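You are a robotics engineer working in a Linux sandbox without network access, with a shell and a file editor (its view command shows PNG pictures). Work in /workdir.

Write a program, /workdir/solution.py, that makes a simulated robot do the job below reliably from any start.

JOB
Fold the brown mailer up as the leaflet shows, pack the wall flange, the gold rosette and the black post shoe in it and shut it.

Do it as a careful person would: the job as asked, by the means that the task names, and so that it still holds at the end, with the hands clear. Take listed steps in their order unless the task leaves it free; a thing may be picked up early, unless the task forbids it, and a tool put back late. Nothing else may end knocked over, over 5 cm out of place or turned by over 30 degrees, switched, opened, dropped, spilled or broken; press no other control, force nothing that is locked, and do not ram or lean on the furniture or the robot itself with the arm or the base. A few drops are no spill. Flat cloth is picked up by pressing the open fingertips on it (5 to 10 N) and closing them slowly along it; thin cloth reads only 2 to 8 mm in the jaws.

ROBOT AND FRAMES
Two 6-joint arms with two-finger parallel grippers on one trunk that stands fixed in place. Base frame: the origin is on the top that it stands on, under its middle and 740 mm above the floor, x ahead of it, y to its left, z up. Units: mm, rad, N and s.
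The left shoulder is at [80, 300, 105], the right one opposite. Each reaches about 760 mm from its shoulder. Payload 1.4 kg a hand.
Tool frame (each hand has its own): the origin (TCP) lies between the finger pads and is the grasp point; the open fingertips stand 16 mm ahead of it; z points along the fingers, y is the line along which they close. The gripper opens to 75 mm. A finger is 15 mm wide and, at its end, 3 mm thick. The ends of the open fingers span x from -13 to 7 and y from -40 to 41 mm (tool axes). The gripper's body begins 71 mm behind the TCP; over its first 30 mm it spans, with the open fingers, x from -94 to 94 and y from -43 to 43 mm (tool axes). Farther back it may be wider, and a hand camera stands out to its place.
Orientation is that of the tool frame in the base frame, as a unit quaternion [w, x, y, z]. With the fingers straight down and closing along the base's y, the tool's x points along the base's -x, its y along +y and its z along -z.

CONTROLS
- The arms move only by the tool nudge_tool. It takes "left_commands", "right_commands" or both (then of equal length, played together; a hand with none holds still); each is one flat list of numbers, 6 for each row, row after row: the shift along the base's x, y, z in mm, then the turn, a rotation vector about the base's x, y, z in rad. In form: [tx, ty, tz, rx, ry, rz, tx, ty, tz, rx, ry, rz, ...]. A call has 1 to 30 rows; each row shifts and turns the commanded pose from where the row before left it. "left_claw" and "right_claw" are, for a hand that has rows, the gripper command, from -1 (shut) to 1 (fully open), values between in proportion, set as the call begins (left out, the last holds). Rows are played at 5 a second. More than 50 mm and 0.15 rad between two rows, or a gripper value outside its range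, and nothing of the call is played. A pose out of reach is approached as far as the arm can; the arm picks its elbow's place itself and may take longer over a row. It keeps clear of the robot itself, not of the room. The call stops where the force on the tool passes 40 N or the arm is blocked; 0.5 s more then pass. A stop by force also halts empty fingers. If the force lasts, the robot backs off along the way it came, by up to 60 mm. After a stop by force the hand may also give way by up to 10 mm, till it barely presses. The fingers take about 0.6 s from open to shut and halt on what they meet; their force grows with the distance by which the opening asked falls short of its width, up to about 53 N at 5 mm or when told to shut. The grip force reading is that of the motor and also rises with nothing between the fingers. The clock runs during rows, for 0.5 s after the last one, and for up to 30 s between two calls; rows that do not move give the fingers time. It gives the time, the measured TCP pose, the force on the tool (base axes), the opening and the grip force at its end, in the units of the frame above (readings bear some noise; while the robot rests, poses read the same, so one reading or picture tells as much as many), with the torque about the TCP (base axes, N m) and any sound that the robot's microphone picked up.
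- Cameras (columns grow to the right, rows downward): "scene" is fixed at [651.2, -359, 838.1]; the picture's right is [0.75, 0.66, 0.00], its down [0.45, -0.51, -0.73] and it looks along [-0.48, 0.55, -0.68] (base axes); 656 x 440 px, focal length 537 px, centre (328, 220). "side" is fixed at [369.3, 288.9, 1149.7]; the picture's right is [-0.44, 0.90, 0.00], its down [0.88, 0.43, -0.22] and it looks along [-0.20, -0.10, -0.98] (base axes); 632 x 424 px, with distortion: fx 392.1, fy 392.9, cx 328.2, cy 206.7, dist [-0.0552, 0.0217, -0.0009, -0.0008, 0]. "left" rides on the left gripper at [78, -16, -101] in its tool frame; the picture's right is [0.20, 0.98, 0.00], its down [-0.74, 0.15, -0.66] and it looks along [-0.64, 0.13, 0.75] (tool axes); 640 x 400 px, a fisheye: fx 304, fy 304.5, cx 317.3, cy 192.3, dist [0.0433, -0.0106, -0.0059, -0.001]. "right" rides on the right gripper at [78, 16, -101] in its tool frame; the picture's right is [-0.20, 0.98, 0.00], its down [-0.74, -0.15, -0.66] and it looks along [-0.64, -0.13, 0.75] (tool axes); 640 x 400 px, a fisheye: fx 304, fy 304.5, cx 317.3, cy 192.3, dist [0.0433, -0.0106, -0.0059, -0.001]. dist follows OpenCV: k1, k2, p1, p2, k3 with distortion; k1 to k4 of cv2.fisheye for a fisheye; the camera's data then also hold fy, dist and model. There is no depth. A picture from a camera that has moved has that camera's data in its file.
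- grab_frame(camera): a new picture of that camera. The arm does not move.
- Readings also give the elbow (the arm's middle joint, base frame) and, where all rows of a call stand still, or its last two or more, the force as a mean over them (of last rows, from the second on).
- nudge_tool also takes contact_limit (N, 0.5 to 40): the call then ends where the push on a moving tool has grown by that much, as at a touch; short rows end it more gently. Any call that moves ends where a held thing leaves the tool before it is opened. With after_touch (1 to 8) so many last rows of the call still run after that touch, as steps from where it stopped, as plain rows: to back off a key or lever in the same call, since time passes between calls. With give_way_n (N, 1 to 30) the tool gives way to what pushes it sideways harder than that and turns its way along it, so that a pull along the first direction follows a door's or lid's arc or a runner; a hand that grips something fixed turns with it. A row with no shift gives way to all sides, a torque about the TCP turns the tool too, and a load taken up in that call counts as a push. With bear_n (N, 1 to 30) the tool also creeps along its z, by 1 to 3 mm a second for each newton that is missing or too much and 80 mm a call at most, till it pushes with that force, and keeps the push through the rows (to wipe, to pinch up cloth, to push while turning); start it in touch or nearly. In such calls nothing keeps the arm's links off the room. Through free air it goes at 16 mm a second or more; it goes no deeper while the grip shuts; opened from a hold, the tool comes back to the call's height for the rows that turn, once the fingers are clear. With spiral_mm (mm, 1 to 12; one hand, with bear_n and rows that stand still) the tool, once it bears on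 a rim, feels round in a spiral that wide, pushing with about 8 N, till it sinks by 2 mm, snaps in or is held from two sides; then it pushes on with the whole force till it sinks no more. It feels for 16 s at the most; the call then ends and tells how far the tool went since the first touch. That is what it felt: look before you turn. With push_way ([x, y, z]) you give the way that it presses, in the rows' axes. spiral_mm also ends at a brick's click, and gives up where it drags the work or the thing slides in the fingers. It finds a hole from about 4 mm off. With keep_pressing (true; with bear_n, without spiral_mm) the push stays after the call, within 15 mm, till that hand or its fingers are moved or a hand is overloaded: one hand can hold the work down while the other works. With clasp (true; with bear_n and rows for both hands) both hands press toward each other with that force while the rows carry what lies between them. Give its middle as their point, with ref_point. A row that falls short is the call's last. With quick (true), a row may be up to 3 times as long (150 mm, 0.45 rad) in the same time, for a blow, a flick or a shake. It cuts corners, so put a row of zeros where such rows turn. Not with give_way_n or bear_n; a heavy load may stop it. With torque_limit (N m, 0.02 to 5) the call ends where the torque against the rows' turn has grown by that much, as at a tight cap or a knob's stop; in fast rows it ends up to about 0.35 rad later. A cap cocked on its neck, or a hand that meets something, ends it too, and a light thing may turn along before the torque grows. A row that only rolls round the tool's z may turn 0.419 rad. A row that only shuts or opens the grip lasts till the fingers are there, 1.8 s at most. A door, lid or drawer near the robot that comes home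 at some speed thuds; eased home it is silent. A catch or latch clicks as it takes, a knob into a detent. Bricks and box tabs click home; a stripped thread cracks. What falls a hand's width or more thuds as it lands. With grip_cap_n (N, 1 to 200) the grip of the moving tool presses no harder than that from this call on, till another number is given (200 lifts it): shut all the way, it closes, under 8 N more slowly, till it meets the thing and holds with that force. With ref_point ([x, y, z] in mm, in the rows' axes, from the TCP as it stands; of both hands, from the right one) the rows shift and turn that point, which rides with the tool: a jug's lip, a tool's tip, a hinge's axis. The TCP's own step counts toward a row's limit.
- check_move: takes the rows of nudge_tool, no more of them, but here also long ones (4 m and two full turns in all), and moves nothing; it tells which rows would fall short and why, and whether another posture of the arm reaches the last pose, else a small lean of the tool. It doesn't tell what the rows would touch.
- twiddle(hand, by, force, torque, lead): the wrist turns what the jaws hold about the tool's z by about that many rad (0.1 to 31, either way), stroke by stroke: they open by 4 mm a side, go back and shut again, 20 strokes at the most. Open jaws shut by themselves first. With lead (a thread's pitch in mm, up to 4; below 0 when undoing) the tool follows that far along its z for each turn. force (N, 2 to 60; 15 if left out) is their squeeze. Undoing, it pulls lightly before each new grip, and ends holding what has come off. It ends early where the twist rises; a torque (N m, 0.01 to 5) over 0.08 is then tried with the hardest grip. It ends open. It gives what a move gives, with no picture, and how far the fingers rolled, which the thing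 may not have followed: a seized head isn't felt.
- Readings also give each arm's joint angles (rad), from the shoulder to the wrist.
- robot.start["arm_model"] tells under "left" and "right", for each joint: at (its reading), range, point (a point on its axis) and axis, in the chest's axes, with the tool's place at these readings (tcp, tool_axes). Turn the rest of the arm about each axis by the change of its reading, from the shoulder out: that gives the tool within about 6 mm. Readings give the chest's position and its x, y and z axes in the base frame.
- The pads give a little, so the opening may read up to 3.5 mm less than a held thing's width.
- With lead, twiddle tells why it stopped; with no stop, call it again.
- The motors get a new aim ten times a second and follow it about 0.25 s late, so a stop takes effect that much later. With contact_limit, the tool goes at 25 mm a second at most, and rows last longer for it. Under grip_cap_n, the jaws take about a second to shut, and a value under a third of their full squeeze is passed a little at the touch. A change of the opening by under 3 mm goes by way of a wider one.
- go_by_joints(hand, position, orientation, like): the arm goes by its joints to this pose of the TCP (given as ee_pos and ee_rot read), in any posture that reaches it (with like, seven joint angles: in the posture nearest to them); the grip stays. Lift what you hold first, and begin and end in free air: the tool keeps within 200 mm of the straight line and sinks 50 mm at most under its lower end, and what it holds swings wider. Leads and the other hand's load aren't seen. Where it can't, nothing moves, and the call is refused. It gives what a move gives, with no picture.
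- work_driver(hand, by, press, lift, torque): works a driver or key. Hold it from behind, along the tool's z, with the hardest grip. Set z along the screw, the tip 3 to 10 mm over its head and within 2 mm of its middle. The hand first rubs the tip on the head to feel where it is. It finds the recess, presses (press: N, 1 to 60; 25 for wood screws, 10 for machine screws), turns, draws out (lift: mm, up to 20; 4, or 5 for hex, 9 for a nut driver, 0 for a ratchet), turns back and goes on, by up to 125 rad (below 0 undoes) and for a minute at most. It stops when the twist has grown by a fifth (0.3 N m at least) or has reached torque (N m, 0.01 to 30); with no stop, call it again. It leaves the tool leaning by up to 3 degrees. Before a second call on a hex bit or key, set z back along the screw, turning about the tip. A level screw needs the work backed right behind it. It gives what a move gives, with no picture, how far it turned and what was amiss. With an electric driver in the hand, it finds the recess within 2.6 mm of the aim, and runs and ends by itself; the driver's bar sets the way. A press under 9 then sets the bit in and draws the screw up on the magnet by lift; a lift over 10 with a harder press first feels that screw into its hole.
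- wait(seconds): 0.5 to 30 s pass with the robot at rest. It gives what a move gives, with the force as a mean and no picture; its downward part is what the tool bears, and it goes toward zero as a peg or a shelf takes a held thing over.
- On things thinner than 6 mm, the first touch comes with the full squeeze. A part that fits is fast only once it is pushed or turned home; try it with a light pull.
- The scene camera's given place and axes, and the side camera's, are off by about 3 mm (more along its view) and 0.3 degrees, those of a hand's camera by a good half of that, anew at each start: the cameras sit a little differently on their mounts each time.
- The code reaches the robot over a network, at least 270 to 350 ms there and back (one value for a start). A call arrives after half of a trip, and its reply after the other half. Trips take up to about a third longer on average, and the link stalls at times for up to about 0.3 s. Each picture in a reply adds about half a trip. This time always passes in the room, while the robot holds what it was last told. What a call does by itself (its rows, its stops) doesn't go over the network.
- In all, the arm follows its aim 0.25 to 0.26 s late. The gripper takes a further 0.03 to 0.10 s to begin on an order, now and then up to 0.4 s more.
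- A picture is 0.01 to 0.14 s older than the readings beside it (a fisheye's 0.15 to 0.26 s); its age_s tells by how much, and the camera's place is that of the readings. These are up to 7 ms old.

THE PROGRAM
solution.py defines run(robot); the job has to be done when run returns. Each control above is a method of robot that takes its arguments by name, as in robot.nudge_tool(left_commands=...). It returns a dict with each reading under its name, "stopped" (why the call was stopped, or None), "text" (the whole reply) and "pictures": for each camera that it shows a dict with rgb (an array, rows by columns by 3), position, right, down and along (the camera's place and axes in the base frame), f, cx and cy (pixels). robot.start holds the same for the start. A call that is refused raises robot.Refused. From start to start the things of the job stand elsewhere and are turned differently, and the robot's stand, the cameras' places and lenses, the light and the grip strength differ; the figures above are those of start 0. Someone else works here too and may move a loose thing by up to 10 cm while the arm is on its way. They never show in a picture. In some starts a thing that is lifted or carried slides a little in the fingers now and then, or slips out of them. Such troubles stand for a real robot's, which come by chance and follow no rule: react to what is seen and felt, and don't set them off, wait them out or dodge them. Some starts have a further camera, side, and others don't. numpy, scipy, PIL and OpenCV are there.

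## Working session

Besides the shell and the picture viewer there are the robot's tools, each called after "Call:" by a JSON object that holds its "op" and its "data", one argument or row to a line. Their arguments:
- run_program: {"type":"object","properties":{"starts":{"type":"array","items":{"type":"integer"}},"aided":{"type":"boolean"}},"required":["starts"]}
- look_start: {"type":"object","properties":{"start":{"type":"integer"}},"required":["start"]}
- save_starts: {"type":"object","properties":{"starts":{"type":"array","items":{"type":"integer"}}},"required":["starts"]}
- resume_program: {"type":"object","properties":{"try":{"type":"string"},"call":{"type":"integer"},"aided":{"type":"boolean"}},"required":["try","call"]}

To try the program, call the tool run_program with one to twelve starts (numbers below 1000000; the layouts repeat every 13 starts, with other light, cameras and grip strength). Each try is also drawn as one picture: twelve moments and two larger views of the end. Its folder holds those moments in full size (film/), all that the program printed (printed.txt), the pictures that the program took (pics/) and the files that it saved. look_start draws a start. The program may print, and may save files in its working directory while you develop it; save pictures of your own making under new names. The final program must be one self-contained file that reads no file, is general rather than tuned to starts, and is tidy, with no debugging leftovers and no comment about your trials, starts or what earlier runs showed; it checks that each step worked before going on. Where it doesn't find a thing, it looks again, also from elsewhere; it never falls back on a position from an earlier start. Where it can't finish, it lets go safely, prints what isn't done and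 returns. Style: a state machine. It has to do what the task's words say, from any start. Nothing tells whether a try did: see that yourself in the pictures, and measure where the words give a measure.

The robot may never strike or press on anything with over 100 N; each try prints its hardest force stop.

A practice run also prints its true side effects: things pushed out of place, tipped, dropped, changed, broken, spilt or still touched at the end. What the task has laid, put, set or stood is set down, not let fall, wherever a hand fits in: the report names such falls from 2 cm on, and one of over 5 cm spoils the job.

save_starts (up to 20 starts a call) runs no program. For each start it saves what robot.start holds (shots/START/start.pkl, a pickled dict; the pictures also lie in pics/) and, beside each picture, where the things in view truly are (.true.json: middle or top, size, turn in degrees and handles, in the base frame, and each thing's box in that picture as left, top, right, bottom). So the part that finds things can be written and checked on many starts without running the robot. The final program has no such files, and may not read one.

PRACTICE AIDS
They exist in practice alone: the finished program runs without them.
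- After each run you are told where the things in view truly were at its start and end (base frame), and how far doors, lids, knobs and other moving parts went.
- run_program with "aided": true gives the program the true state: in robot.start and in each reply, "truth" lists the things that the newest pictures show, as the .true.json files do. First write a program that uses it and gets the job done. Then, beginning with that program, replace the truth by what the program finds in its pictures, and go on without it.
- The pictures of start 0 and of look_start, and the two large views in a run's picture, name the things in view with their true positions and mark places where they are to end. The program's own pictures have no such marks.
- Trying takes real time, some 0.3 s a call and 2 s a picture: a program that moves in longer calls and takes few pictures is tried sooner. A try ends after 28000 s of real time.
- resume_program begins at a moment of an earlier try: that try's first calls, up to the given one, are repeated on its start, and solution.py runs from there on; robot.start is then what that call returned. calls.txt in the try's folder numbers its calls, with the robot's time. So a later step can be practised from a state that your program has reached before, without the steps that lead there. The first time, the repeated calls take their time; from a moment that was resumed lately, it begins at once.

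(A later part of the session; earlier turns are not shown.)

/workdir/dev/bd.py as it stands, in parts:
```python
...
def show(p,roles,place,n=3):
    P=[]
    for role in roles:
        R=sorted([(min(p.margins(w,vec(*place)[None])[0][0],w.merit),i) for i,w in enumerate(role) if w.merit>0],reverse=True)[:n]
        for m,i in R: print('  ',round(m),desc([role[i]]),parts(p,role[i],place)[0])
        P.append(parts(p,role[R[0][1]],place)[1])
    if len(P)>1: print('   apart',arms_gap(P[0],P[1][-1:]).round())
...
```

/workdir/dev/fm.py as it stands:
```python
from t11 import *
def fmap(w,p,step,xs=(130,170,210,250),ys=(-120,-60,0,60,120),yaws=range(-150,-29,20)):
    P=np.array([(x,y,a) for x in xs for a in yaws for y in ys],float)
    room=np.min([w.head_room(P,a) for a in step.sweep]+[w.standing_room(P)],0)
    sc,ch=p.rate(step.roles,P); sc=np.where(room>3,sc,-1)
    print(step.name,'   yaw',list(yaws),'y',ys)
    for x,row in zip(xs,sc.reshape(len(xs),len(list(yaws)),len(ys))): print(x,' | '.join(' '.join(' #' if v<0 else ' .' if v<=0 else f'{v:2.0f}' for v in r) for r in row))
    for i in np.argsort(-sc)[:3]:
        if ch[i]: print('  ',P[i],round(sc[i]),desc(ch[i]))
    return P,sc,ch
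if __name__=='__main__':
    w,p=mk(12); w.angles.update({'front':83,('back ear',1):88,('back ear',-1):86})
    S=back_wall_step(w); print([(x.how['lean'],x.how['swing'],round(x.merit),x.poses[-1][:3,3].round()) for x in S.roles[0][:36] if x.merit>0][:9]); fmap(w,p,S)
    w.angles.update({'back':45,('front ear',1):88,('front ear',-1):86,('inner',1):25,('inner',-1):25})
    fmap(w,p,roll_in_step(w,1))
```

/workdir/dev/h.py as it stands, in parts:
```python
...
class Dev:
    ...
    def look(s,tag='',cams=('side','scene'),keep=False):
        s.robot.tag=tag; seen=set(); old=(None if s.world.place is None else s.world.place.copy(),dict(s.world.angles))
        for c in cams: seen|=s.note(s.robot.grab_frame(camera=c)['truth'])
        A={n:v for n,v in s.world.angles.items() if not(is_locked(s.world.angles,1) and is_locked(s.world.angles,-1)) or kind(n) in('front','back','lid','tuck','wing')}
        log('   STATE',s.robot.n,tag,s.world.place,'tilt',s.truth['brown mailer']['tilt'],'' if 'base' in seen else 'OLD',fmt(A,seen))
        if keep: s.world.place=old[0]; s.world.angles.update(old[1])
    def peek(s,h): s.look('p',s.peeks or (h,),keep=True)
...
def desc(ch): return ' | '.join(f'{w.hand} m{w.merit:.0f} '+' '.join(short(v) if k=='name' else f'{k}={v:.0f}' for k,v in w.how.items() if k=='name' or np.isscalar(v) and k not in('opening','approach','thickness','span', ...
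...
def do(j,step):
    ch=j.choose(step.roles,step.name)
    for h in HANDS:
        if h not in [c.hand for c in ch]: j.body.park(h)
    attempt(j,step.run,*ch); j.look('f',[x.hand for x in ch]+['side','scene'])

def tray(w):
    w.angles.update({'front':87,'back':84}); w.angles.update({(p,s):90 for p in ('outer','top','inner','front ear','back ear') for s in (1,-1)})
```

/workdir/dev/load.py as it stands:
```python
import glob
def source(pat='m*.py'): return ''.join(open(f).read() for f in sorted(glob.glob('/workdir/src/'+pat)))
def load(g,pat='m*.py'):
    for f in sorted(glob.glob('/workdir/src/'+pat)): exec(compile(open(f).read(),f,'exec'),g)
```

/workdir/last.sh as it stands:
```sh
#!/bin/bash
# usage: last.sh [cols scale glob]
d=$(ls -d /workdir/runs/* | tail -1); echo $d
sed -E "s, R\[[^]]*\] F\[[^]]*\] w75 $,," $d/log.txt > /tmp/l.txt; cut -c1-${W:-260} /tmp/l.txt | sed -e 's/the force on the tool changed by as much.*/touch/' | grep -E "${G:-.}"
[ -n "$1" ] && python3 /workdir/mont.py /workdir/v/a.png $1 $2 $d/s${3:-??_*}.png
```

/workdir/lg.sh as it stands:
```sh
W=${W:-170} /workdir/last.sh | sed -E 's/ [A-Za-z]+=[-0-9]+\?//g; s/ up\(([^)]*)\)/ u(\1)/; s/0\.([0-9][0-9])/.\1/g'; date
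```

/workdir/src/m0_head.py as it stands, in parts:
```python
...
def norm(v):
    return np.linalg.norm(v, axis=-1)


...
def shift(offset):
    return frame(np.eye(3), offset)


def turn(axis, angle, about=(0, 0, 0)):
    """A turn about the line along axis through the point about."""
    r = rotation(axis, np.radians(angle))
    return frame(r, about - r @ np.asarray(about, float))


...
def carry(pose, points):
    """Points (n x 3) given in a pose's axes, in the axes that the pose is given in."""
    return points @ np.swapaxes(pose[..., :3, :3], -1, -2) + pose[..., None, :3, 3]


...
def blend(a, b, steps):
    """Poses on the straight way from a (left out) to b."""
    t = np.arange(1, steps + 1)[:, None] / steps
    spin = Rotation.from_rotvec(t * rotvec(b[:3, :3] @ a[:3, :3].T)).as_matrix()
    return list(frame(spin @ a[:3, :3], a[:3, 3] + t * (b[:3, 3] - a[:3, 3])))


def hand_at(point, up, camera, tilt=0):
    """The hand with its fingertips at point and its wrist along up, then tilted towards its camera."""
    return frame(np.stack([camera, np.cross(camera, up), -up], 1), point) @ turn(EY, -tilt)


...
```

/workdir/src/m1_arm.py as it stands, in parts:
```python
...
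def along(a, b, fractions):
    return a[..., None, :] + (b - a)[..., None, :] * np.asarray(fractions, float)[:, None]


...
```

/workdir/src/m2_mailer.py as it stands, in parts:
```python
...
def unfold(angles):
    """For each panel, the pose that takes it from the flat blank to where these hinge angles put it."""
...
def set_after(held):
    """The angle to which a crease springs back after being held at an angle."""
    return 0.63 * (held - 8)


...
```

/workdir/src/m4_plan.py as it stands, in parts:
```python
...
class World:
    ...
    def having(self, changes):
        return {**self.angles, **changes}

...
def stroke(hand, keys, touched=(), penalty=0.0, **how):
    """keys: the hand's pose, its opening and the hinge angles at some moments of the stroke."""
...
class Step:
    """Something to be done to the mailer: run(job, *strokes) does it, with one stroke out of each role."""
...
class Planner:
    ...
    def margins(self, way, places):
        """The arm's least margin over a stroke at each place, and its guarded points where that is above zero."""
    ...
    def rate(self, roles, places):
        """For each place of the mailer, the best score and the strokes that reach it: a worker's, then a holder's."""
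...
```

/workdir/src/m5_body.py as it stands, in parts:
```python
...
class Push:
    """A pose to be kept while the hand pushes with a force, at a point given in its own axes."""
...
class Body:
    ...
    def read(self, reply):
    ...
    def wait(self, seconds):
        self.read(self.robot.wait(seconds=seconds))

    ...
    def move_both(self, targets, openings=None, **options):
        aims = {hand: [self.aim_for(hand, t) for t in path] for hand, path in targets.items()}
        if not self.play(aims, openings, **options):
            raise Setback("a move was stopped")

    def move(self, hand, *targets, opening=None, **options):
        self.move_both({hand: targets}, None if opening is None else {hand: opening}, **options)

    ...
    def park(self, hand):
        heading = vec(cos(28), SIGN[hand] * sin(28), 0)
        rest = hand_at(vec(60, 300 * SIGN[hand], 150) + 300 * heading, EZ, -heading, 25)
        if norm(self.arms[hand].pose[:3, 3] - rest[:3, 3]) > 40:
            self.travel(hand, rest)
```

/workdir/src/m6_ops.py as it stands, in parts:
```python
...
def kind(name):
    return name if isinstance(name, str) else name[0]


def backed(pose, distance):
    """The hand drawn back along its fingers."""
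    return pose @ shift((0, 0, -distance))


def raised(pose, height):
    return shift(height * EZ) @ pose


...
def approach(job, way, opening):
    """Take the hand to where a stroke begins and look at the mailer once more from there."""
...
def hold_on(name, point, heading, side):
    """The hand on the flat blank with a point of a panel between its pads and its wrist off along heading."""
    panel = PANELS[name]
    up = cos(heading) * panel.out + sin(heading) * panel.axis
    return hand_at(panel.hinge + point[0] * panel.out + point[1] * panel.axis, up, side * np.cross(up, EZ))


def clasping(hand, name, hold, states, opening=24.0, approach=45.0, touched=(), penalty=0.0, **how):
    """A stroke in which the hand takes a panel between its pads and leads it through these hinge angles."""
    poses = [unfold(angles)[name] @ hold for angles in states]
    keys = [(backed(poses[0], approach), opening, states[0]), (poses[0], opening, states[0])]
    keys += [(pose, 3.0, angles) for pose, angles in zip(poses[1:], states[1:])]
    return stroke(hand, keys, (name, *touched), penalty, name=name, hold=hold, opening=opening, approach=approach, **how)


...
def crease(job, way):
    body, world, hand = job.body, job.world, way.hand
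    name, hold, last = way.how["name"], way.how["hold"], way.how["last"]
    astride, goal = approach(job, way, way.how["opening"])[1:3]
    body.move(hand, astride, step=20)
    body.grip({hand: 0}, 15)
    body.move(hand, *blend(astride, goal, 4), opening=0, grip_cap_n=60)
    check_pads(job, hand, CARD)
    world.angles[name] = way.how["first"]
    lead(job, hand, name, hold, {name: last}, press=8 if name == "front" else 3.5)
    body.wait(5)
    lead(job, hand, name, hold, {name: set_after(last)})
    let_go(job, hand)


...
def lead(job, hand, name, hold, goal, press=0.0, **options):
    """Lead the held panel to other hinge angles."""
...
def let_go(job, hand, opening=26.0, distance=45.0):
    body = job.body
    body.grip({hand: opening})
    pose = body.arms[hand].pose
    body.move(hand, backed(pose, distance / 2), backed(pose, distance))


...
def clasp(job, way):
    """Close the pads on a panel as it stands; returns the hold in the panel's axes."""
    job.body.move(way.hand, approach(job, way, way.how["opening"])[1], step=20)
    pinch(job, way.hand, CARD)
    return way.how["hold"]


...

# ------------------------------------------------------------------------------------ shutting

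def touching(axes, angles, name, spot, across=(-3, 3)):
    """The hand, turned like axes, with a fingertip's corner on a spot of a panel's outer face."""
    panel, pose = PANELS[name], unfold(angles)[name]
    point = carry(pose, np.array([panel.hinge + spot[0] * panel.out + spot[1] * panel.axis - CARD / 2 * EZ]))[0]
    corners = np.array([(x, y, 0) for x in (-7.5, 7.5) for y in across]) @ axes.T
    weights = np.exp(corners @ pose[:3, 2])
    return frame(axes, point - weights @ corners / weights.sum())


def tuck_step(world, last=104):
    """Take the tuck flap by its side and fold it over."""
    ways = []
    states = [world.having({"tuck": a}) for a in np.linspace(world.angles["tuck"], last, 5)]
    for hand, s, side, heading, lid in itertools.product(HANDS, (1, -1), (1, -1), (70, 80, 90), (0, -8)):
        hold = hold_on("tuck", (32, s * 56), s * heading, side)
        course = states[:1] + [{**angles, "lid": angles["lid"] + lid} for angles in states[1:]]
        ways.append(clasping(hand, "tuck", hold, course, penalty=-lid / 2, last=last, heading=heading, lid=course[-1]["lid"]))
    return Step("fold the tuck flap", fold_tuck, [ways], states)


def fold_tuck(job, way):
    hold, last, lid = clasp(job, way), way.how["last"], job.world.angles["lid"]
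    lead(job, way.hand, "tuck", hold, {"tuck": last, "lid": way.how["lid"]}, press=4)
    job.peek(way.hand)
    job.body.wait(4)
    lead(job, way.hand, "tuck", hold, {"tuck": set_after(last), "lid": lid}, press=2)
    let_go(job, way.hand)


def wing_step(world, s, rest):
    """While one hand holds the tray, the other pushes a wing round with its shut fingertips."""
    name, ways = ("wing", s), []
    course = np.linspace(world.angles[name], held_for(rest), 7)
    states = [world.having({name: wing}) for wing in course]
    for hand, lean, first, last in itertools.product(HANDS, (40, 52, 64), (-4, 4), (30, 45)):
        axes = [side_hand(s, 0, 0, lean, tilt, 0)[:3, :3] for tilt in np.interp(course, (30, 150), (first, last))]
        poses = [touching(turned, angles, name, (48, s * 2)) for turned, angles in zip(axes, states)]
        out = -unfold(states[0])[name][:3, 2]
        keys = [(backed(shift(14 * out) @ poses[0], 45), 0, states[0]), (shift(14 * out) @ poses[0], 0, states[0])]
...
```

```bash
cd /workdir; cp src/m6_ops.py dev/m6_old1.py; python3 - <<'E'
s=open('src/m6_ops.py').read()
i=s.index('# ------------------------------------------------------------------------------------ shutting')
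s=s[:i]+'''# ------------------------------------------------------------------------------------ shutting

def lid_slope(angles):
    return 180 - angles["back"] - angles["lid"]


def sloping(angles, slope):
    return {**angles, "lid": 180 - angles["back"] - slope}


def lid_flap_step(world, name, last):
    """Take the tuck flap or a wing of the upright lid by its edge and break its crease."""
    if name == "tuck":
        holds = [((32, s * 56), s * heading) for s in (1, -1) for heading in (70, 80, 90)]
    else:
        holds = [((38, name[1] * 3), -name[1] * heading) for heading in (25, 40, 55)]
    ways = []
    states = [world.having({name: a}) for a in np.linspace(world.angles[name], last, 5)]
    for hand, (spot, heading), side, lid in itertools.product(HANDS, holds, (1, -1), (0, -8)):
        course = states[:1] + [{**angles, "lid": angles["lid"] + lid} for angles in states[1:]]
        ways.append(clasping(hand, name, hold_on(name, spot, heading, side), course, penalty=-lid / 2,
                             last=last, heading=heading, lid=course[-1]["lid"]))
    return Step(f"fold the {kind(name)}", fold_lid_flap, [ways], states)


def fold_lid_flap(job, way):
    name, last, lid = way.how["name"], way.how["last"], job.world.angles["lid"]
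    hold = clasp(job, way)
    lead(job, way.hand, name, hold, {name: last, "lid": way.how["lid"]}, press=7)
    job.peek(way.hand)
    job.body.wait(4)
    lead(job, way.hand, name, hold, {name: set_after(last), "lid": lid}, press=3)
    let_go(job, way.hand)


def cupping(angles, name, spot, reach, opening, side, tilt):
    """The open hand round the outside of a crease: one fingertip on the flap, reach from the crease, one on its parent."""
    panel, poses, angle = PANELS[name], unfold(angles), angles[name]
    behind = np.sqrt((opening - 2) ** 2 - (reach * sin(angle)) ** 2) - reach * cos(angle)
    root = panel.hinge + spot * panel.axis - CARD / 2 * EZ
    flap = carry(poses[name], np.array([root + reach * panel.out]))[0]
    parent = carry(poses[panel.parent], np.array([root - behind * panel.out]))[0]
    axis = poses[name][:3, :3] @ panel.axis
    up = np.cross(flap - parent, axis) / norm(flap - parent)
    return hand_at((flap + parent) / 2, up, side * axis, tilt) @ shift((-7.5 * np.sign(tilt), 0, 0))


def wings_step(world):
    """Each hand holds a wing in with one fingertip and brings the lid down with the other."""
    roles, first = [], lid_slope(world.angles)
    folded = world.having({("wing", s): 96 for s in (1, -1)})
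    states = [sloping(folded, slope) for slope in np.linspace(first, 42, 5)]
    for hand, s in ((RIGHT, 1), (LEFT, -1)):
        name, ways = ("wing", s), []
        for side, tilt in itertools.product((1, -1), (15, 25, 35, 45)):
            poses = [cupping(angles, name, -s * depth, 44, 51, side, -s * side * tilt) for angles, depth in zip(states, np.linspace(9, 0, 5))]
            lid = unfold(states[0])["lid"][:3, :3]
            keys = [(shift(lid @ vec(s * out, 0, -back)) @ poses[0], 51, world.angles) for out, back in ((75, 16), (35, 12))]
            keys += [(shift(lid @ vec(0, 0, -3)) @ poses[0], 51, states[0])] + list(zip(poses[1:], [51] * 4, states[1:]))
            ways.append(stroke(hand, keys, (name, "lid"), name=name, side=side, tilt=tilt))
        roles.append(ways)
    return Step("bring the wings in", bring_wings_in, roles, states)


def bring_wings_in(job, *ways):
    body = job.body
    for way in ways:
        approach(job, way, 51)
    poses = {way.hand: job.world.pose @ way.poses for way in ways}
    body.move_both({hand: path[1:2] for hand, path in poses.items()})
    body.move_both({hand: path[2:3] for hand, path in poses.items()}, step=8)
    job.peek(LEFT)
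    body.move_both({hand: path[3:5] for hand, path in poses.items()}, step=8)
    job.peek(LEFT)
    body.move_both({hand: path[5:] for hand, path in poses.items()}, step=8)
    body.wait(4)
    job.peek(LEFT)
    body.move_both({hand: [backed(path[-1], 20), backed(path[-1], 60)] for hand, path in poses.items()}, step=20)
    job.world.angles.update(sloping(job.world.angles, 45))


def tuck_step(world):
    """The open hand cups the lid's front edge, folds the flap under and lowers it behind the front wall."""
    first, tuck = lid_slope(world.angles), world.angles["tuck"]
    course = [(first, tuck), (first, (tuck + 106) / 2), (max(first - 3, 38), 106), (31, 104), (24, 100)]
    states = [{**sloping(world.angles, slope), "tuck": angle} for slope, angle in course]
    ways = []
    for (hand, s), side, lean, spot in itertools.product(((RIGHT, 1), (LEFT, -1)), (1, -1), (25, 35, 45, 55), (0, 25)):
        poses = [cupping(angles, "tuck", s * spot, 42, 70, side, s * side * lean) for angles in states]
        keys = [(backed(poses[0], away), 70, states[0]) for away in (50, 12)] + list(zip(poses[1:], [70] * 4, states[1:]))
        ways.append(stroke(hand, keys, ("tuck", "lid"), spot / 8, side=side, lean=lean, spot=spot))
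    return Step("tuck the flap in", tuck_in, [ways], states)


def tuck_in(job, way):
    body, hand = job.body, way.hand
    poses = approach(job, way, 70)
    body.move(hand, poses[1])
    for pose in poses[2:]:
        body.move(hand, pose, step=8)
        job.peek(hand)
    body.move(hand, backed(poses[-1], 20), backed(poses[-1], 60), step=20)
    job.world.angles.update(sloping(job.world.angles, 24))


def shut_step(world):
    """Press the lid down with the shut fingertips."""
    states = [sloping(world.angles, slope) for slope in (lid_slope(world.angles), 0)]
    ways = []
    for (hand, s), heading, tilt in itertools.product(((RIGHT, 1), (LEFT, -1)), range(0, 360, 45), (0, 15, 30)):
        poses = [hand_at(carry(unfold(angles)["lid"], vec(0, 215, 0)[None])[0] + 7.5 * sin(tilt) * EZ, EZ,
                         vec(cos(heading), sin(heading), 0), tilt) for angles in states]
        keys = [(backed(poses[0], 35), 0, states[0])] + list(zip(poses, (0, 0), states))
        ways.append(stroke(hand, keys, ("tuck", "lid"), tilt / 10, press=(0, 5, 12), heading=heading, tilt=tilt))
    return Step("press the lid shut", shut, [ways], states)


def shut(job, way):
    body, hand = job.body, way.hand
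    poses = approach(job, way, 0)
    body.move(hand, poses[1], Push(poses[2], -12 * EZ), step=10)
    job.peek(hand)
    body.wait(6)
    body.move(hand, poses[2], poses[1], poses[0], step=15)
    job.world.angles.update(sloping(job.world.angles, 0))
'''
open('src/m6_ops.py','w').write(s)
E
cat dev/bd.py; cat > dev/t26.py <<'E'
from bd import *
w,p=mk(12); tray(w); w.place=vec(222,5,-88); w.angles['tuck']=53
def rep(st):
    for r in st.roles:
        L=[(min(p.margins(k,w.place[None])[0][0],99),k) for k in r]
        L.sort(key=lambda x:-min(x[0],x[1].merit+5))
        for m,k in L[:4]: print('  ',st.name,round(m),desc([k]))
    sc,ch=p.rate(st.roles,w.place[None]); print(sc, ch[0] and desc(ch[0])); return ch[0]
for s in (1,-1): rep(lid_flap_step(w,('wing',s),95)); w.angles['wing',s]=55
ch=rep(wings_step(w))
for k in ch: print(k.poses[2:,:3,3].round(), -k.poses[2:,:3,2].round(2))
w.angles.update(sloping(w.angles,45)); w.angles.update({('wing',s):90 for s in (1,-1)})
ch=rep(tuck_step(w)); k=ch[0]; np.set_printoptions(precision=2); print(k.poses[:,:3,3].round(), -k.poses[:,:3,2].round(2))
w.angles.update(sloping(w.angles,24)); w.angles['tuck']=98
rep(shut_step(w))
E
cd dev; python3 t26.py
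```

```text
from fm import *
def parts(p,way,place):
    poses=on_table(vec(*place))@way.poses; q,slack=p.arms[way.hand].solve(poses); L=forward(way.hand,q)
    pts=guarded_points(way.hand,L); own=pts[...,:len(GUARDED)+1,:]
    sh,up=L.points[1][...,None,:],(L.points[2]-L.points[1])[...,None,:]; t=np.clip(((own-sh)*up).sum(-1,keepdims=True)/UPPER_ARM**2,0,1)
    G={'pole':cylinder_gap(pts,(0,0),8,1e4)-GUARD_RADII,'foot':cylinder_gap(pts,(0,0),50,85),'base':np.minimum(cylinder_gap(own,(30,300),92,137),cylinder_gap(own,(30,-300),92,137)),'upper':norm(own-sh-t*up)-47}
    jm=np.degrees(np.minimum(q-JOINT_LOW,JOINT_HIGH-q)); k=np.unravel_index(jm.argmin(),jm.shape)
    return f"J{k[1]+1}@{k[0]}={jm.min():.0f} slack={slack.min():.0f} "+' '.join(f"{n}={g.min():.0f}@{np.unravel_index(g.argmin(),g.shape)[0]}p{np.unravel_index(g.argmin(),g.shape)[1]}" for n,g in G.items() if g.min()<60),pts
def show(p,roles,place,n=3):
    P=[]
    for role in roles:
        R=sorted([(min(p.margins(w,vec(*place)[None])[0][0],w.merit),i) for i,w in enumerate(role) if w.merit>0],reverse=True)[:n]
        for m,i in R: print('  ',round(m),desc([role[i]]),parts(p,role[i],place)[0])
        P.append(parts(p,role[R[0][1]],place)[1])
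    if len(P)>1: print('   apart',arms_gap(P[0],P[1][-1:]).round())
if __name__=='__main__':
    w,p=mk(12); w.angles.update({'front':87,'back':45,('back ear',1):88,('back ear',-1):88,('front ear',1):88,('front ear',-1):86,('inner',1):15,('inner',-1):15})
    S=roll_in_step(w,1)
    for pl in ((226,0,-86),(226,0,-90),(226,0,-94)): print(pl); show(p,S.roles,pl,2)
    S=roll_in_step(w,-1); print('refused'); show(p,S.roles[1:],(239,-97,-94))
   fold the wing 17 right m14 Rw last=95 heading=-25 lid=0 [125.  70. 134.]
   fold the wing 17 right m10 Rw last=95 heading=-25 lid=-8 [125.  70. 134.]
   fold the wing 19 right m-11 Rw last=95 heading=-55 lid=0 [125.  70. 134.]
   fold the wing 19 right m-15 Rw last=95 heading=-55 lid=-8 [125.  70. 134.]
[16.2] right m14 Rw last=95 heading=-25 lid=0 [125.  70. 134.]
   fold the wing 17 left m14 Lw last=95 heading=25 lid=0 [-125.   70.  134.]
   fold the wing 17 left m10 Lw last=95 heading=25 lid=-8 [-125.   70.  134.]
   fold the wing 22 left m-11 Lw last=95 heading=55 lid=0 [-125.   70.  134.]
   fold the wing 22 left m-15 Lw last=95 heading=55 lid=-8 [-125.   70.  134.]
[16.2] left m14 Lw last=95 heading=25 lid=0 [-125.   70.  134.]
   bring the wings in -99 right m20 Rw side=1 tilt=15 [109.  63. 140.]
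   bring the wings in -99 right m25 Rw side=1 tilt=25 [110.  63. 140.]
   bring the wings in -99 right m25 Rw side=1 tilt=35 [111.  64. 141.]
   bring the wings in -99 right m15 Rw side=1 tilt=45 [112.  64. 142.]
   bring the wings in -13 left m25 Lw side=1 tilt=45 [-112.   64.  142.]
   bring the wings in -99 left m17 Lw side=1 tilt=15 [-109.   63.  140.]
   bring the wings in -99 left m23 Lw side=1 tilt=25 [-110.   63.  140.]
   bring the wings in -99 left m25 Lw side=1 tilt=35 [-111.   64.  141.]
[0.] NoneTraceback (most recent call last):
  File "/workdir/dev/t26.py", line 11, in <module>
    for k in ch: print(k.poses[2:,:3,3].round(), -k.poses[2:,:3,2].round(2))
             ^^
TypeError: 'NoneType' object is not iterable
```

```bash
cd /workdir; python3 - <<'E'
s=open('src/m6_ops.py').read()
a=s.index('def cupping'); b=s.index('def bring_wings_in')
s=s[:a]+'''def cupping(angles, name, spot, reach, opening, side, tilt, skew=0.0):
    """The open hand round the outside of a crease: one fingertip on the flap, reach from the crease and at spot
    along it, the other on the flap's parent, skew farther along."""
    panel, poses, angle = PANELS[name], unfold(angles), angles[name]
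    behind = np.sqrt((opening - 2) ** 2 - skew ** 2 - (reach * sin(angle)) ** 2) - reach * cos(angle)
    root = panel.hinge + spot * panel.axis - CARD / 2 * EZ
    flap = carry(poses[name], np.array([root + reach * panel.out]))[0]
    parent = carry(poses[panel.parent], np.array([root + skew * panel.axis - behind * panel.out]))[0]
    up = np.cross(flap - parent, poses[name][:3, :3] @ panel.axis)
    camera = np.cross(up, flap - parent)
    return hand_at((flap + parent) / 2, up / norm(up), side * camera / norm(camera), tilt) @ shift((-7.5 * np.sign(tilt), 0, 0))


def wings_step(world):
    """Each hand holds a wing in with one fingertip and brings the lid down with the other."""
    roles, first = [], lid_slope(world.angles)
    folded = world.having({("wing", s): 96 for s in (1, -1)})
    states = [sloping(folded, slope) for slope in np.linspace(first, 42, 5)]
    for hand, s in ((RIGHT, 1), (LEFT, -1)):
        name, ways = ("wing", s), []
        for side, tilt, (skew, opening) in itertools.product((1, -1), (30, 40, 50, 60), ((0, 51), (15, 54), (25, 57))):
            poses = [cupping(angles, name, -s * depth, 44, opening, side, -s * side * tilt, -s * skew)
                     for angles, depth in zip(states, np.linspace(9, 0, 5))]
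            lid = unfold(states[0])["lid"][:3, :3]
            keys = [(shift(lid @ vec(s * out, 0, -back)) @ poses[0], opening, world.angles) for out, back in ((70, 12), (35, 10))]
            keys += [(shift(lid @ vec(0, 0, -3)) @ poses[0], opening, states[0])] + list(zip(poses[1:], [opening] * 4, states[1:]))
            ways.append(stroke(hand, keys, (name, "lid"), name=name, side=side, tilt=tilt, skew=skew, opening=opening))
        roles.append(ways)
    return Step("bring the wings in", bring_wings_in, roles, states)


'''+s[b:]
s=s.replace("approach(job, way, 51)",'approach(job, way, way.how["opening"])')
open('src/m6_ops.py','w').write(s)
E
cat > dev/t26.py <<'E'
from bd import *
w,p=mk(12); tray(w); w.place=vec(222,5,-88); w.angles['tuck']=53
def rep(st,n=3):
    print(st.name); show(p,st.roles,w.place,n)
    sc,ch=p.rate(st.roles,w.place[None]); print(sc, ch[0] and desc(ch[0])); return ch[0]
for s in (1,-1): rep(lid_flap_step(w,('wing',s),95),2); w.angles['wing',s]=55
for x in (222,190):
  for sl in (96,78):
    w.place[0]=x; w.angles.update(sloping(w.angles,sl)); print(x,sl); ch=rep(wings_step(w))
w.place[0]=222
w.angles.update(sloping(w.angles,45)); w.angles.update({('wing',s):90 for s in (1,-1)})
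ch=rep(tuck_step(w),5)
if ch: k=ch[0]; np.set_printoptions(precision=2); print(k.poses[:,:3,3].round(), -k.poses[:,:3,2].round(2))
w.angles.update(sloping(w.angles,24)); w.angles['tuck']=98
rep(shut_step(w))
E
cd dev; python3 t26.py
```

```text
fold the wing
   14 right m14 Rw last=95 heading=-25 lid=0 [125.  70. 134.] J4@0=6 slack=6 base=39@3p8 upper=46@3p8
   10 right m10 Rw last=95 heading=-25 lid=-8 [125.  70. 134.] J4@0=6 slack=6 base=46@3p8 upper=58@3p8
[16.2] right m14 Rw last=95 heading=-25 lid=0 [125.  70. 134.]
fold the wing
   14 left m14 Lw last=95 heading=25 lid=0 [-125.   70.  134.] J4@0=6 slack=6 foot=59@5p8 base=26@3p8 upper=35@3p8
   10 left m10 Lw last=95 heading=25 lid=-8 [-125.   70.  134.] J4@0=6 slack=6 base=33@3p8 upper=47@3p8
[16.2] left m14 Lw last=95 heading=25 lid=0 [-125.   70.  134.]
222 96
bring the wings in
   19 right m21 Rw side=-1 tilt=50 skew=15 [111.  65. 150.] J4@0=6 slack=6 
   18 right m18 Rw side=-1 tilt=40 skew=25 [110.  66. 154.] J4@0=8 slack=8 
   15 right m15 Rw side=-1 tilt=60 skew=15 [111.  65. 151.] J4@0=10 slack=10 
   21 left m21 Lw side=1 tilt=50 skew=15 [-111.   65.  150.] J4@0=7 slack=7 
   18 left m18 Lw side=1 tilt=40 skew=25 [-110.   66.  154.] J4@0=9 slack=7 
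   15 left m15 Lw side=1 tilt=60 skew=15 [-111.   65.  151.] J4@0=11 slack=11 
   apart [174. 143. 110.  97.  87.  81.  79.]
[22.4] right m21 Rw side=-1 tilt=50 skew=15 [111.  65. 150.] | left m21 Lw side=1 tilt=50 skew=15 [-111.   65.  150.]
222 78
bring the wings in
   25 right m25 Rw side=-1 tilt=50 skew=0 [112.  41. 138.] J4@0=13 slack=13 
   25 right m25 Rw side=-1 tilt=40 skew=15 [110.  41. 145.] J4@0=17 slack=17 
   25 right m25 Rw side=-1 tilt=40 skew=0 [111.  41. 137.] J4@0=9 slack=9 
   25 left m25 Lw side=1 tilt=50 skew=0 [-112.   41.  138.] J4@0=13 slack=13 
   25 left m25 Lw side=1 tilt=40 skew=15 [-110.   41.  145.] J4@0=17 slack=14 
   25 left m25 Lw side=1 tilt=40 skew=0 [-111.   41.  137.] J4@0=10 slack=10 
   apart [160. 126.  91.  86.  83.  81.  80.]
[29.1] right m25 Rw side=-1 tilt=40 skew=15 [110.  41. 145.] | left m25 Lw side=1 tilt=40 skew=15 [-110.   41.  145.]
190 96
bring the wings in
   21 right m21 Rw side=-1 tilt=50 skew=15 [111.  65. 150.] J4@0=8 slack=8 
   18 right m18 Rw side=-1 tilt=40 skew=25 [110.  66. 154.] J4@0=9 slack=7 
   15 right m15 Rw side=-1 tilt=60 skew=15 [111.  65. 151.] J4@0=11 slack=11 
   21 left m21 Lw side=1 tilt=50 skew=15 [-111.   65.  150.] J4@0=8 slack=8 
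   16 left m18 Lw side=1 tilt=40 skew=25 [-110.   66.  154.] J4@0=9 slack=5 
   15 left m15 Lw side=1 tilt=60 skew=15 [-111.   65.  151.] J4@0=10 slack=10 pole=59@6p8
   apart [174. 143. 110.  97.  87.  81.  79.]
[23.9] right m21 Rw side=-1 tilt=50 skew=15 [111.  65. 150.] | left m21 Lw side=1 tilt=50 skew=15 [-111.   65.  150.]
190 78
bring the wings in
   25 right m25 Rw side=-1 tilt=50 skew=0 [112.  41. 138.] J4@0=13 slack=13 
   25 right m25 Rw side=-1 tilt=40 skew=15 [110.  41. 145.] J4@0=17 slack=12 
   25 right m25 Rw side=-1 tilt=40 skew=0 [111.  41. 137.] J4@0=10 slack=10 
   25 left m25 Lw side=1 tilt=50 skew=0 [-112.   41.  138.] J4@0=12 slack=12 
   25 left m25 Lw side=1 tilt=40 skew=15 [-110.   41.  145.] J4@0=15 slack=11 
   25 left m25 Lw side=1 tilt=40 skew=0 [-111.   41.  137.] J4@0=10 slack=10 
   apart [160. 126.  91.  85.  83.  81.  80.]
[29.] right m25 Rw side=-1 tilt=50 skew=0 [112.  41. 138.] | left m25 Lw side=1 tilt=50 skew=0 [-112.   41.  138.]
tuck the flap in
   25 left m25 side=-1 lean=35 spot=0 [ -1. -18. 150.] J4@0=20 slack=20 
   25 left m25 side=-1 lean=25 spot=0 [  2. -18. 150.] J4@0=9 slack=9 
   25 right m25 side=1 lean=35 spot=0 [  1. -18. 150.] J4@0=18 slack=18 
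   22 left m22 side=-1 lean=45 spot=0 [ -3. -18. 149.] J4@0=32 slack=32 
   22 right m22 side=1 lean=45 spot=0 [  3. -18. 149.] J4@0=30 slack=30 
[28.7] left m25 side=-1 lean=35 spot=0 [ -1. -18. 150.]
[[-23. -10. 180.]
 [ -1. -18. 150.]
 [  6. -14. 127.]
 [  6.  -2. 110.]
 [  6.  -9.  97.]
 [  6. -15.  89.]] [[-0.57  0.22  0.79]
 [-0.57  0.22  0.79]
 [-0.57  0.11  0.81]
 [-0.57  0.07  0.82]
 [-0.57 -0.09  0.81]
 [-0.57 -0.2   0.8 ]]
press the lid shut
   24 left m24 heading=270 tilt=15 [  0. -15. 111.] J4@0=8 slack=8 pole=40@0p8
   24 left m24 heading=225 tilt=15 [  0. -15. 111.] J4@0=18 slack=18 
   24 left m24 heading=180 tilt=15 [  0. -15. 111.] J4@0=17 slack=17 
[26.92] right m24 heading=315 tilt=15 [  0. -15. 111.]
```

```bash
cd /workdir; cat > solution.py <<'E'
import sys; sys.path.insert(0,'/workdir/dev')
from h import *
@guarded
def run(j):
    j.look('a',('side','scene')); j.peeks=('side','scene')
    w=j.world; tray(w)
    for s in (1,-1): do(j,lid_flap_step(w,('wing',s),95))
    do(j,wings_step(w))
    do(j,tuck_step(w))
    do(j,shut_step(w))
    j.body.park(LEFT);j.body.park(RIGHT); j.body.wait(10)
    j.look('parked')
E
```

```text
(no output)
```

Call:
{"op": "resume_program", "data": {
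  "try": "067_start12",
  "call": 556,
  "aided": true
}}

```text
start 12: the program ran to its end; ended at 1325 s after 101 calls; force stops 0; side effects: none; picture: runs/068_start12/film.png
truly, at the start (base frame, mm): brown mailer middle [132.0, -75.0, 2.0], turned -97.0 degrees; wall flange middle [171.0, -455.0, 24.0], turned -122.0 degrees; brown mailer inside top [136.0, -76.0, 3.0], turned -97.0 degrees; gold rosette middle [243.0, -500.0, 24.0], turned -122.0 degrees; black post shoe middle [315.0, -545.0, 23.0], turned -122.0 degrees; order board middle [243.0, -500.0, 8.0], turned -122.0 degrees; brown mailer left lid wing middle [326.0, 16.0, 2.0], turned to 0.0 degrees (shut 90.0, open 0.0); brown mailer left inner wall middle [157.0, 134.0, 2.0], turned to 0.0 degrees (shut 90.0, open 0.0); brown mailer left back ear middle [236.0, 33.0, 2.0], turned to 0.0 degrees (shut 90.0, open 0.0); brown mailer left wall top middle [152.0, 96.0, 2.0], turned to 0.0 degrees (shut 90.0, open 0.0); brown mailer left outer wall middle [148.0, 58.0, 2.0], turned to -0.0 degrees (shut 90.0, open 0.0); brown mailer right inner wall middle [108.0, -285.0, 2.0], turned to 0.0 degrees (shut 90.0, open 0.0); brown mailer right wall top middle [112.0, -247.0, 2.0], turned to 0.0 degrees (shut 90.0, open 0.0); brown mailer lid middle [314.0, -97.0, 2.0], turned to -0.0 degrees (shut 90.0, open 0.0); brown mailer tuck flap middle [400.0, -107.0, 2.0], turned to -0.0 degrees (shut 90.0, open 0.0); leaflet middle [540.0, -106.0, 133.0], turned -89.0 degrees
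truly, at the end (base frame, mm): brown mailer middle [235.0, -50.0, 2.0], turned -85.0 degrees; wall flange middle [256.0, -94.0, 12.0], turned -131.0 degrees; brown mailer inside top [239.0, -50.0, 3.0], turned -85.0 degrees; black post shoe middle [224.0, -51.0, 11.0], turned -29.0 degrees; order board middle [243.0, -500.0, 8.0], turned -122.0 degrees; brown mailer right wall top middle [244.0, -145.0, 72.0], turned to 92.4 degrees (shut 90.0, open 0.0); brown mailer right lid wing middle [246.0, -137.0, 68.0], turned to 88.7 degrees (shut 90.0, open 0.0); brown mailer right outer wall middle [245.0, -148.0, 37.0], turned to 89.6 degrees (shut 90.0, open 0.0); brown mailer right inner wall middle [244.0, -141.0, 37.0], turned to 87.0 degrees (shut 90.0, open 0.0); leaflet middle [540.0, -106.0, 133.0], turned -89.0 degrees; brown mailer lid middle [247.0, -49.0, 93.0], turned to 73.1 degrees (shut 90.0, open 0.0); brown mailer left wall top middle [226.0, 45.0, 73.0], turned to 89.8 degrees (shut 90.0, open 0.0); brown mailer tuck flap middle [168.0, -56.0, 126.0], turned to -1.8 degrees (shut 90.0, open 0.0); brown mailer back wall middle [295.0, -44.0, 37.0], turned to 84.8 degrees (shut 90.0, open 0.0); brown mailer left outer wall middle [226.0, 48.0, 37.0], turned to 89.6 degrees (shut 90.0, open 0.0); brown mailer left lid wing middle [230.0, 37.0, 68.0], turned to 88.7 degrees (shut 90.0, open 0.0)
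truly, parts that move: brown mailer left lid wing turns from 90 (shut) to 0 (open) degrees: 0 at the start, 0 to 99.8 on the way, 88.7 at the end; brown mailer left inner wall turns from 90 (shut) to 0 (open) degrees: 0 at the start, 0 to 89.6 on the way, 89.6 at the end; brown mailer left back ear turns from 90 (shut) to 0 (open) degrees: 0 at the start, 0 to 89.5 on the way, 89.5 at the end; brown mailer left wall top turns from 90 (shut) to 0 (open) degrees: 0 at the start, 0 to 90.1 on the way, 89.8 at the end; brown mailer left outer wall turns from 90 (shut) to 0 (open) degrees: -0 at the start, -0 to 89.6 on the way, 89.6 at the end; brown mailer right inner wall turns from 90 (shut) to 0 (open) degrees: 0 at the start, 0 to 90.6 on the way, 87 at the end; brown mailer right wall top turns from 90 (shut) to 0 (open) degrees: 0 at the start, 0 to 93.2 on the way, 92.4 at the end; brown mailer lid turns from 90 (shut) to 0 (open) degrees: -0 at the start, -0.5 to 96.3 on the way, 73.1 at the end
```

```bash
cd /workdir; W=170 ./lg.sh
```

```text
/workdir/runs/068_start12
   STATE 2 a [220.   7. -86.] tilt 0  front=87 back=84 tuck=53 RBe=90 Ro=90 Rt=89 Ri=90 Lt=90
   WAY fold the wing [11.] right m14 Rw last=95 heading=-25 lid=-0 [125.  70. 134.] 0.0s
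3 R (166,58,155.8)(166,82,153.2) u(.91,.05,.42) F(1,1,1) w23.8 g0 
4 R (166,61,154.5)(166,85,151.9) u(.91,.04,.42) F(0,0,-0) w23.8 g0 
   STATE 5 c [220.   7. -86.] tilt 0  front=87 back=84 tuck=53
7 R (128,61,135.8)(128,85,133.3) u(.90,.03,.43) F(2,2,-0) w23.8 g0 
8 R (127,70,135.6)(127,72,135.4) u(.91,.03,.42) F(1,-1,1) w2.3 g21 
9 R (127,70,135.6)(127,72,135.4) u(.91,.04,.42) F(1,-1,1) w2.3 g20 
10 R (127,68,136.0)(127,74,135.2) u(.91,.04,.42) F(-1,-0,-1) w6.8 g0 
11 R (127,70,135.7)(127,72,135.5) u(.91,.04,.42) F(-0,-1,1) w2.1 g57 
12 R (83,35,140.3)(85,35,140.3) u(-.08,-.86,.51) F(2,-1,6) w2.1 g57 
   STATE 14 p [223.  10. -87.] tilt 4  front=87 back=84 lid=5 tuck=53 Rw=94
16 R (110,41,140.5)(112,42,140.4) u(.52,-.70,.49) F(-0,-1,5) w2.1 g58 
17 R (104,29,130.0)(125,44,128.4) u(.50,-.68,.54) F(-0,0,1) w26.1 g0 
18 R (127,-1,153.4)(148,14,151.9) u(.50,-.68,.54) F(-0,0,0) w26.1 g0 
   STATE 21 f [223.  10. -87.] tilt 0  front=87 back=84 tuck=53 Rw=54
   WAY fold the wing [16.7] left m15 Lw last=95 heading=25 lid=1 [-125.   70.  134.] 0.0s
22 R (446,84,148.5)(469,70,148.6) u(-.22,-.36,.91) F(-1,-1,-2) w26.1 g0 
23 L (-166,84,151.1)(-165,60,153.3) u(-.90,.03,.43) F(0,1,1) w24.2 g0 
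24 L (-166,82,152.6)(-166,57,154.8) u(-.91,.04,.42) F(0,-1,-0) w24.2 g0 
   STATE 25 c [223.  10. -87.] tilt 0  front=87 back=84 tuck=53
27 L (-126,80,134.5)(-126,56,136.6) u(-.91,.04,.42) F(2,-3,-1) w24.2 g0 
28 L (-125,70,135.8)(-125,68,136.0) u(-.91,.03,.41) F(-1,1,1) w2.5 g20 
29 L (-125,70,135.8)(-125,68,136.0) u(-.91,.03,.41) F(-1,1,-1) w2.2 g57 
30 L (-84,33,142.2)(-81,34,142.2) u(.07,-.87,.48) F(-0,0,8) w2.2 g57 
   STATE 32 p [231.   2. -80.] tilt 5  front=87 back=84 lid=7 tuck=53 Lw=88
34 L (-110,40,139.6)(-108,39,139.7) u(-.52,-.70,.48) F(-0,-2,4) w2.2 g56 
35 L (-126,41,122.3)(-105,26,123.2) u(-.50,-.68,.53) F(1,-0,0) w25.9 g0 
36 L (-149,9,144.5)(-128,-6,145.4) u(-.51,-.68,.53) F(1,-0,1) w25.9 g0 
   STATE 39 f [232.   2. -81.] tilt 0  front=87 back=84 lid=1 tuck=53 Lw=49
   WAY bring the wings in [15.3] right m13 Rw side=-1 tilt=50 skew=25 [111.  65. 155.] | left m25 Lw side=1 tilt=40 skew=15 [-110.   63.  149.] 0.1s
40 R (137,92,166.6)(161,45,145.6) u(.72,.06,.70) F(-0,-1,-1) w56.8 g0 
   STATE 41 c [232.   2. -81.] tilt 0  back=84 tuck=53 Rw=53 Lw=49
43 L (-162,42,138.9)(-135,85,156.3) u(-.75,.22,.62) F(0,1,0) w53.8 g0 
44 L (-158,41,142.8)(-133,87,154.1) u(-.75,.26,.60) F(-0,-1,-2) w53.8 g0 
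   STATE 45 c [232.   2. -81.] tilt 0  back=84 lid=1 tuck=53 Rw=53 Lw=49
47 L (-121,41,143.8)(-96,88,154.9) u(-.75,.26,.61) F(-1,1,-0) w53.8 g0 R (102,92,165.4)(126,44,145.1) up(.72,.06,.69) F(1,1,-0) w56.8 g0 
48 L (-90,33,142.4)(-65,80,153.6) u(-.75,.26,.61) F(-3,1,-1) w54.1 g0 R (68,85,165.1)(92,38,144.3) up(.72,.06,.69) F(1,1,0) w57.2 g0 
   STATE 50 p [232.   2. -81.] tilt 0  back=84 lid=1 tuck=53 Rw=91 Lw=92
51 L (-86,5,122.3)(-62,42,154.0) u(-.77,-.04,.64) F(-1,2,3) w54.3 g0 R (67,42,164.0)(90,9,123.6) up(.73,-.26,.63) F(1,2,2) w57.2 g0 
   STATE 53 p [227.   1. -80.] tilt 0  back=85 lid=19 tuck=53 Rw=94 Lw=97
54 L (-85,-8,88.8)(-60,12,133.2) u(-.77,-.32,.56) F(0,2,-1) w54.2 g1 R (66,9,140.2)(89,-3,89.1) up(.72,-.53,.45) F(3,2,3) w57.3 g1 
   STATE 57 p [227.   1. -80.] tilt 0  lid=46 Rw=96 Lw=100
58 L (-132,-26,114.1)(-107,-7,157.9) u(-.75,-.32,.57) F(1,-0,0) w54.0 g0 R (109,-25,160.4)(133,-37,110.2) up(.72,-.51,.47) F(-1,0,-2) w56.9 g0 
   STATE 62 f [207.  -5. -86.] tilt 0  back=85 Rw=80 Lw=80
   WAY tuck the flap in [28.7] left m25 side=-1 lean=35 spot=0 [ -1. -22. 148.] 0.1s
63 R (420,104,149.5)(469,74,149.4) u(-.23,-.36,.90) F(-1,-1,-2) w56.9 g0 
64 L (-21,21,181.8)(-21,-47,197.9) u(-.61,.19,.77) F(-1,0,4) w70.0 g0 
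65 L (-20,18,179.3)(-21,-50,195.9) u(-.60,.20,.78) F(-4,-1,7) w69.7 g0 
   STATE 66 c [206. -12. -86.] tilt 0  front=87 back=86 lid=27 tuck=52 Rw=82 Lw=83
68 L (18,18,176.8)(15,-51,190.5) u(-.66,.17,.73) F(-3,-2,12) w70.0 g0 
69 L (12,15,119.6)(11,-55,129.0) u(-.58,.11,.81) F(-0,-0,3) w70.3 g0 
   STATE 71 p [207. -55. -84.] tilt 0  front=87 back=85 lid=54 tuck=75 Rw=88 Lw=88
72 L (13,21,109.0)(12,-49,116.0) u(-.59,.09,.80) F(-1,-2,2) w70.0 g0 
   STATE 74 p [212. -56. -84.] tilt 0  front=87 back=85 lid=62 tuck=75 Rw=88 Lw=88
75 L (14,15,100.1)(13,-55,94.8) u(-.59,-.05,.81) F(2,-1,5) w70.1 g1 
   STATE 77 p [212. -56. -84.] tilt 0  front=87 back=85 lid=73 tuck=75 Rw=89 Lw=89
78 L (14,11,96.9)(14,-58,82.6) u(-.59,-.16,.79) F(1,-0,3) w70.0 g1 
   STATE 80 p [215. -56. -84.] tilt 0  front=87 back=85 lid=78 tuck=72 Rw=89 Lw=89
81 L (-28,3,132.3)(-28,-65,117.4) u(-.55,-.18,.82) F(-1,0,-1) w69.9 g0 
   STATE 84 f [217. -52. -87.] tilt 0  front=87 back=85 lid=64 tuck=56 Rw=88 Lw=88
   WAY press the lid shut [26.7] right m24 heading=315 tilt=15 [  0. -11. 121.] 0.1s
85 L (-519,118,142.4)(-455,147,144.1) u(.15,-.38,.91) F(0,1,1) w69.9 g0 
86 L (-519,116,143.4)(-456,146,143.6) u(.17,-.37,.91) F(1,-2,-2) w69.9 g0 
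87 R (5,-16,154.3)(5,-16,154.3) u(.19,-.19,.96) F(-0,1,1) w0.1 g42 
   STATE 88 c [218. -52. -87.] tilt 0  front=87 back=85 lid=54 tuck=53 Rw=88 Lw=88
90 R (3,-25,73.0)(3,-24,73.0) u(.16,-.18,.97) F(-2,2,11) w0.1 g42 
   STATE 92 p [235. -50. -85.] tilt 0  front=86 back=85 lid=96 tuck=-16 Rw=89 Lw=89
94 R (8,-14,153.3)(8,-14,153.3) u(.17,-.19,.97) F(0,1,-1) w0.1 g42 
   STATE 97 f [235. -50. -85.] tilt 0  front=86 back=85 lid=73 tuck=-2 Rw=89 Lw=89
98 R (399,58,149.0)(399,58,149.0) u(-.24,-.35,.91) F(1,2,2) w0.1 g42 
   STATE 101 parked [235. -50. -85.] tilt 0  back=85 lid=73 tuck=-2 Rw=89
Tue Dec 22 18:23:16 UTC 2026
```

```bash
cd /workdir; python3 - <<'E'
s=open('src/m6_ops.py').read()
a=s.index('def tuck_step'); b=s.index('def shut_step')
s=s[:a]+'''def backstops(world):
    """Ways to set the shut fingers behind the back wall."""
    ways, ridge = [], carry(unfold(world.angles)["back"], vec(0, 127.5, 0)[None])[0]
    for (hand, s), side, lean, pitch in itertools.product(((RIGHT, 1), (LEFT, -1)), (1, -1), (20, 30, 40), (0, 12)):
        pose = turn(EX, -pitch, ridge) @ hand_at(ridge + vec(-12 * s, 9, -20), EZ, side * EX, s * side * lean)
        keys = [(shift((0, 16, 0)) @ backed(pose, away), 0, world.angles) for away in (70, 0)] + [(pose, 0, world.angles)]
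        ways.append(stroke(hand, keys, ("back", "lid"), side=side, lean=lean, pitch=pitch))
    return ways


def tuck_step(world):
    """The open hand cups the lid's front edge, folds the flap under and lowers it behind the front wall."""
    first, tuck = lid_slope(world.angles), world.angles["tuck"]
    course = [(first, tuck), (min(first, 54), 80), (min(first, 45), 112), (33, 108), (23, 102)]
    states = [{**sloping(world.angles, slope), "tuck": angle} for slope, angle in course]
    ways = []
    for (hand, s), side, lean in itertools.product(((RIGHT, 1), (LEFT, -1)), (1, -1), (25, 35, 45, 55)):
        poses = [cupping(angles, "tuck", 0, 44, 72, side, s * side * lean, gap=gap) for angles, gap in zip(states, (8, 10, 6, -1, -1))]
        keys = [(raised(poses[0], height), 72, states[0]) for height in (45, 12)] + list(zip(poses[1:], [72] * 4, states[1:]))
        ways.append(stroke(hand, keys, ("tuck", "lid"), side=side, lean=lean))
    return Step("tuck the flap in", tuck_in, [ways, backstops(world)], states)


def tuck_in(job, way, backstop):
    body, hand = job.body, way.hand
    behind = approach(job, backstop, 0)
    body.move(backstop.hand, behind[1])
    body.move(backstop.hand, behind[2], step=6)
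    poses = approach(job, way, 72)
    body.move(hand, poses[1])
    for a, b in zip(poses[1:], poses[2:]):
        for pose in blend(a, b, 2):
            body.move(hand, pose, step=8)
            job.peek(hand)
    body.move(hand, raised(poses[-1], 15), raised(poses[-1], 60), step=15)
    body.move(backstop.hand, *behind[1::-1])
    job.world.angles.update(sloping(job.world.angles, 24))


'''+s[b:]
s=s.replace("side, tilt, skew=0.0):","side, tilt, skew=0.0, gap=0.0):").replace("""    along it, the other on the flap's parent, skew farther along.\"\"\"""","""    along it, the other a gap away from the flap's parent, skew farther along.\"\"\"""")
s=s.replace("""    behind = np.sqrt((opening - 2) ** 2 - skew ** 2 - (reach * sin(angle)) ** 2) - reach * cos(angle)""","""    behind = np.sqrt((opening - 2) ** 2 - skew ** 2 - (reach * sin(angle) + gap) ** 2) - reach * cos(angle)""")
s=s.replace("root + skew * panel.axis - behind * panel.out]))[0]","root + skew * panel.axis - behind * panel.out - gap * EZ]))[0]")
s=s.replace("np.linspace(first, 42, 5)","np.linspace(first, 36, 5)").replace("-s * depth, 44, opening,","-s * depth, 41, opening,").replace("((0, 51), (15, 54), (25, 57))","((0, 49), (15, 52), (25, 55))").replace("np.linspace(9, 0, 5)","np.linspace(12, 5, 5)")
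s=s.replace("""    body.move_both({hand: [backed(path[-1], 20), backed(path[-1], 60)] for hand, path in poses.items()}, step=20)
    job.world.angles.update(sloping(job.world.angles, 45))""","""    sideways = {way.hand: way.how["name"][1] * job.world.pose[:3, 0] for way in ways}
    body.move_both({hand: [path[-2], path[-3]] + [shift(out * sideways[hand]) @ path[-3] for out in (25, 60)]
                    for hand, path in poses.items()}, step=12)
    job.world.angles.update(sloping(job.world.angles, 60))""")
open('src/m6_ops.py','w').write(s)
E
cat > dev/t26.py <<'E'
from bd import *
w,p=mk(12); tray(w); w.place=vec(222,5,-88); w.angles['tuck']=53
def rep(st,n=3):
    print(st.name); show(p,st.roles,w.place,n)
    sc,ch=p.rate(st.roles,w.place[None]); print(sc, ch[0] and desc(ch[0])); return ch[0]
for s in (1,-1): w.angles['wing',s]=52
ch=rep(wings_step(w),2); print(ch[0].poses[:,:3,3].round())
for sl in (68,55):
  w.angles.update(sloping(w.angles,sl)); w.angles.update({('wing',s):84 for s in (1,-1)})
  ch=rep(tuck_step(w),3)
  if ch: k=ch[0]; np.set_printoptions(precision=2); print(np.c_[k.poses[:,:3,3].round(), -k.poses[:,:3,2].round(2)])
E
cd dev; python3 t26.py
```

```text
bring the wings in
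   17 right m19 Rw side=-1 tilt=40 skew=25 [110.  68. 157.] J4@0=6 slack=6 
   15 right m15 Rw side=-1 tilt=60 skew=15 [111.  67. 154.] J4@0=8 slack=8 
   17 left m19 Lw side=1 tilt=40 skew=25 [-110.   68.  157.] J4@0=7 slack=6 
   16 left m20 Lw side=1 tilt=50 skew=15 [-110.   67.  153.] J4@0=5 slack=5 
   apart [191. 158. 122. 112.  97.  88.  84.]
[19.8] right m19 Rw side=-1 tilt=40 skew=25 [110.  68. 157.] | left m19 Lw side=1 tilt=40 skew=25 [-110.   68.  157.]
[[145.  70. 157.]
 [110.  68. 157.]
 [ 75.  61. 158.]
 [ 75.  36. 152.]
 [ 75.  17. 140.]
 [ 75.   2. 125.]
 [ 75.  -8. 106.]]
tuck the flap in
   20 left m20 side=-1 lean=45 [  5.  14. 185.] J4@0=15 slack=15 
   20 right m20 side=1 lean=45 [ -5.  14. 185.] J4@0=11 slack=11 
   11 left m11 side=-1 lean=55 [  4.  15. 186.] J3@5=28 slack=24 
   10 left m10 side=-1 lean=20 pitch=12 [12. 86. 51.] J4@0=11 slack=11 
   10 right m10 side=1 lean=20 pitch=12 [-12.  86.  51.] J4@0=8 slack=8 
   6 left m6 side=-1 lean=30 pitch=12 [12. 86. 51.] J4@0=23 slack=23 
   apart [-76. -74. -72. -83. -60. -51.]
[0.] None
tuck the flap in
   25 left m25 side=-1 lean=35 [  6.  -8. 171.] J4@0=16 slack=16 
   25 right m25 side=1 lean=35 [ -6.  -8. 171.] J4@0=13 slack=13 
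   20 left m20 side=-1 lean=45 [  5.  -7. 172.] J4@0=29 slack=29 
   23 left m23 side=-1 lean=20 pitch=12 [12. 86. 51.] J4@0=11 slack=11 
   23 right m23 side=1 lean=20 pitch=12 [-12.  86.  51.] J4@0=8 slack=8 
   19 left m19 side=-1 lean=30 pitch=12 [12. 86. 51.] J4@0=23 slack=23 
   apart [-72. -71. -63. -65. -69. -54.]
[0.] None
```

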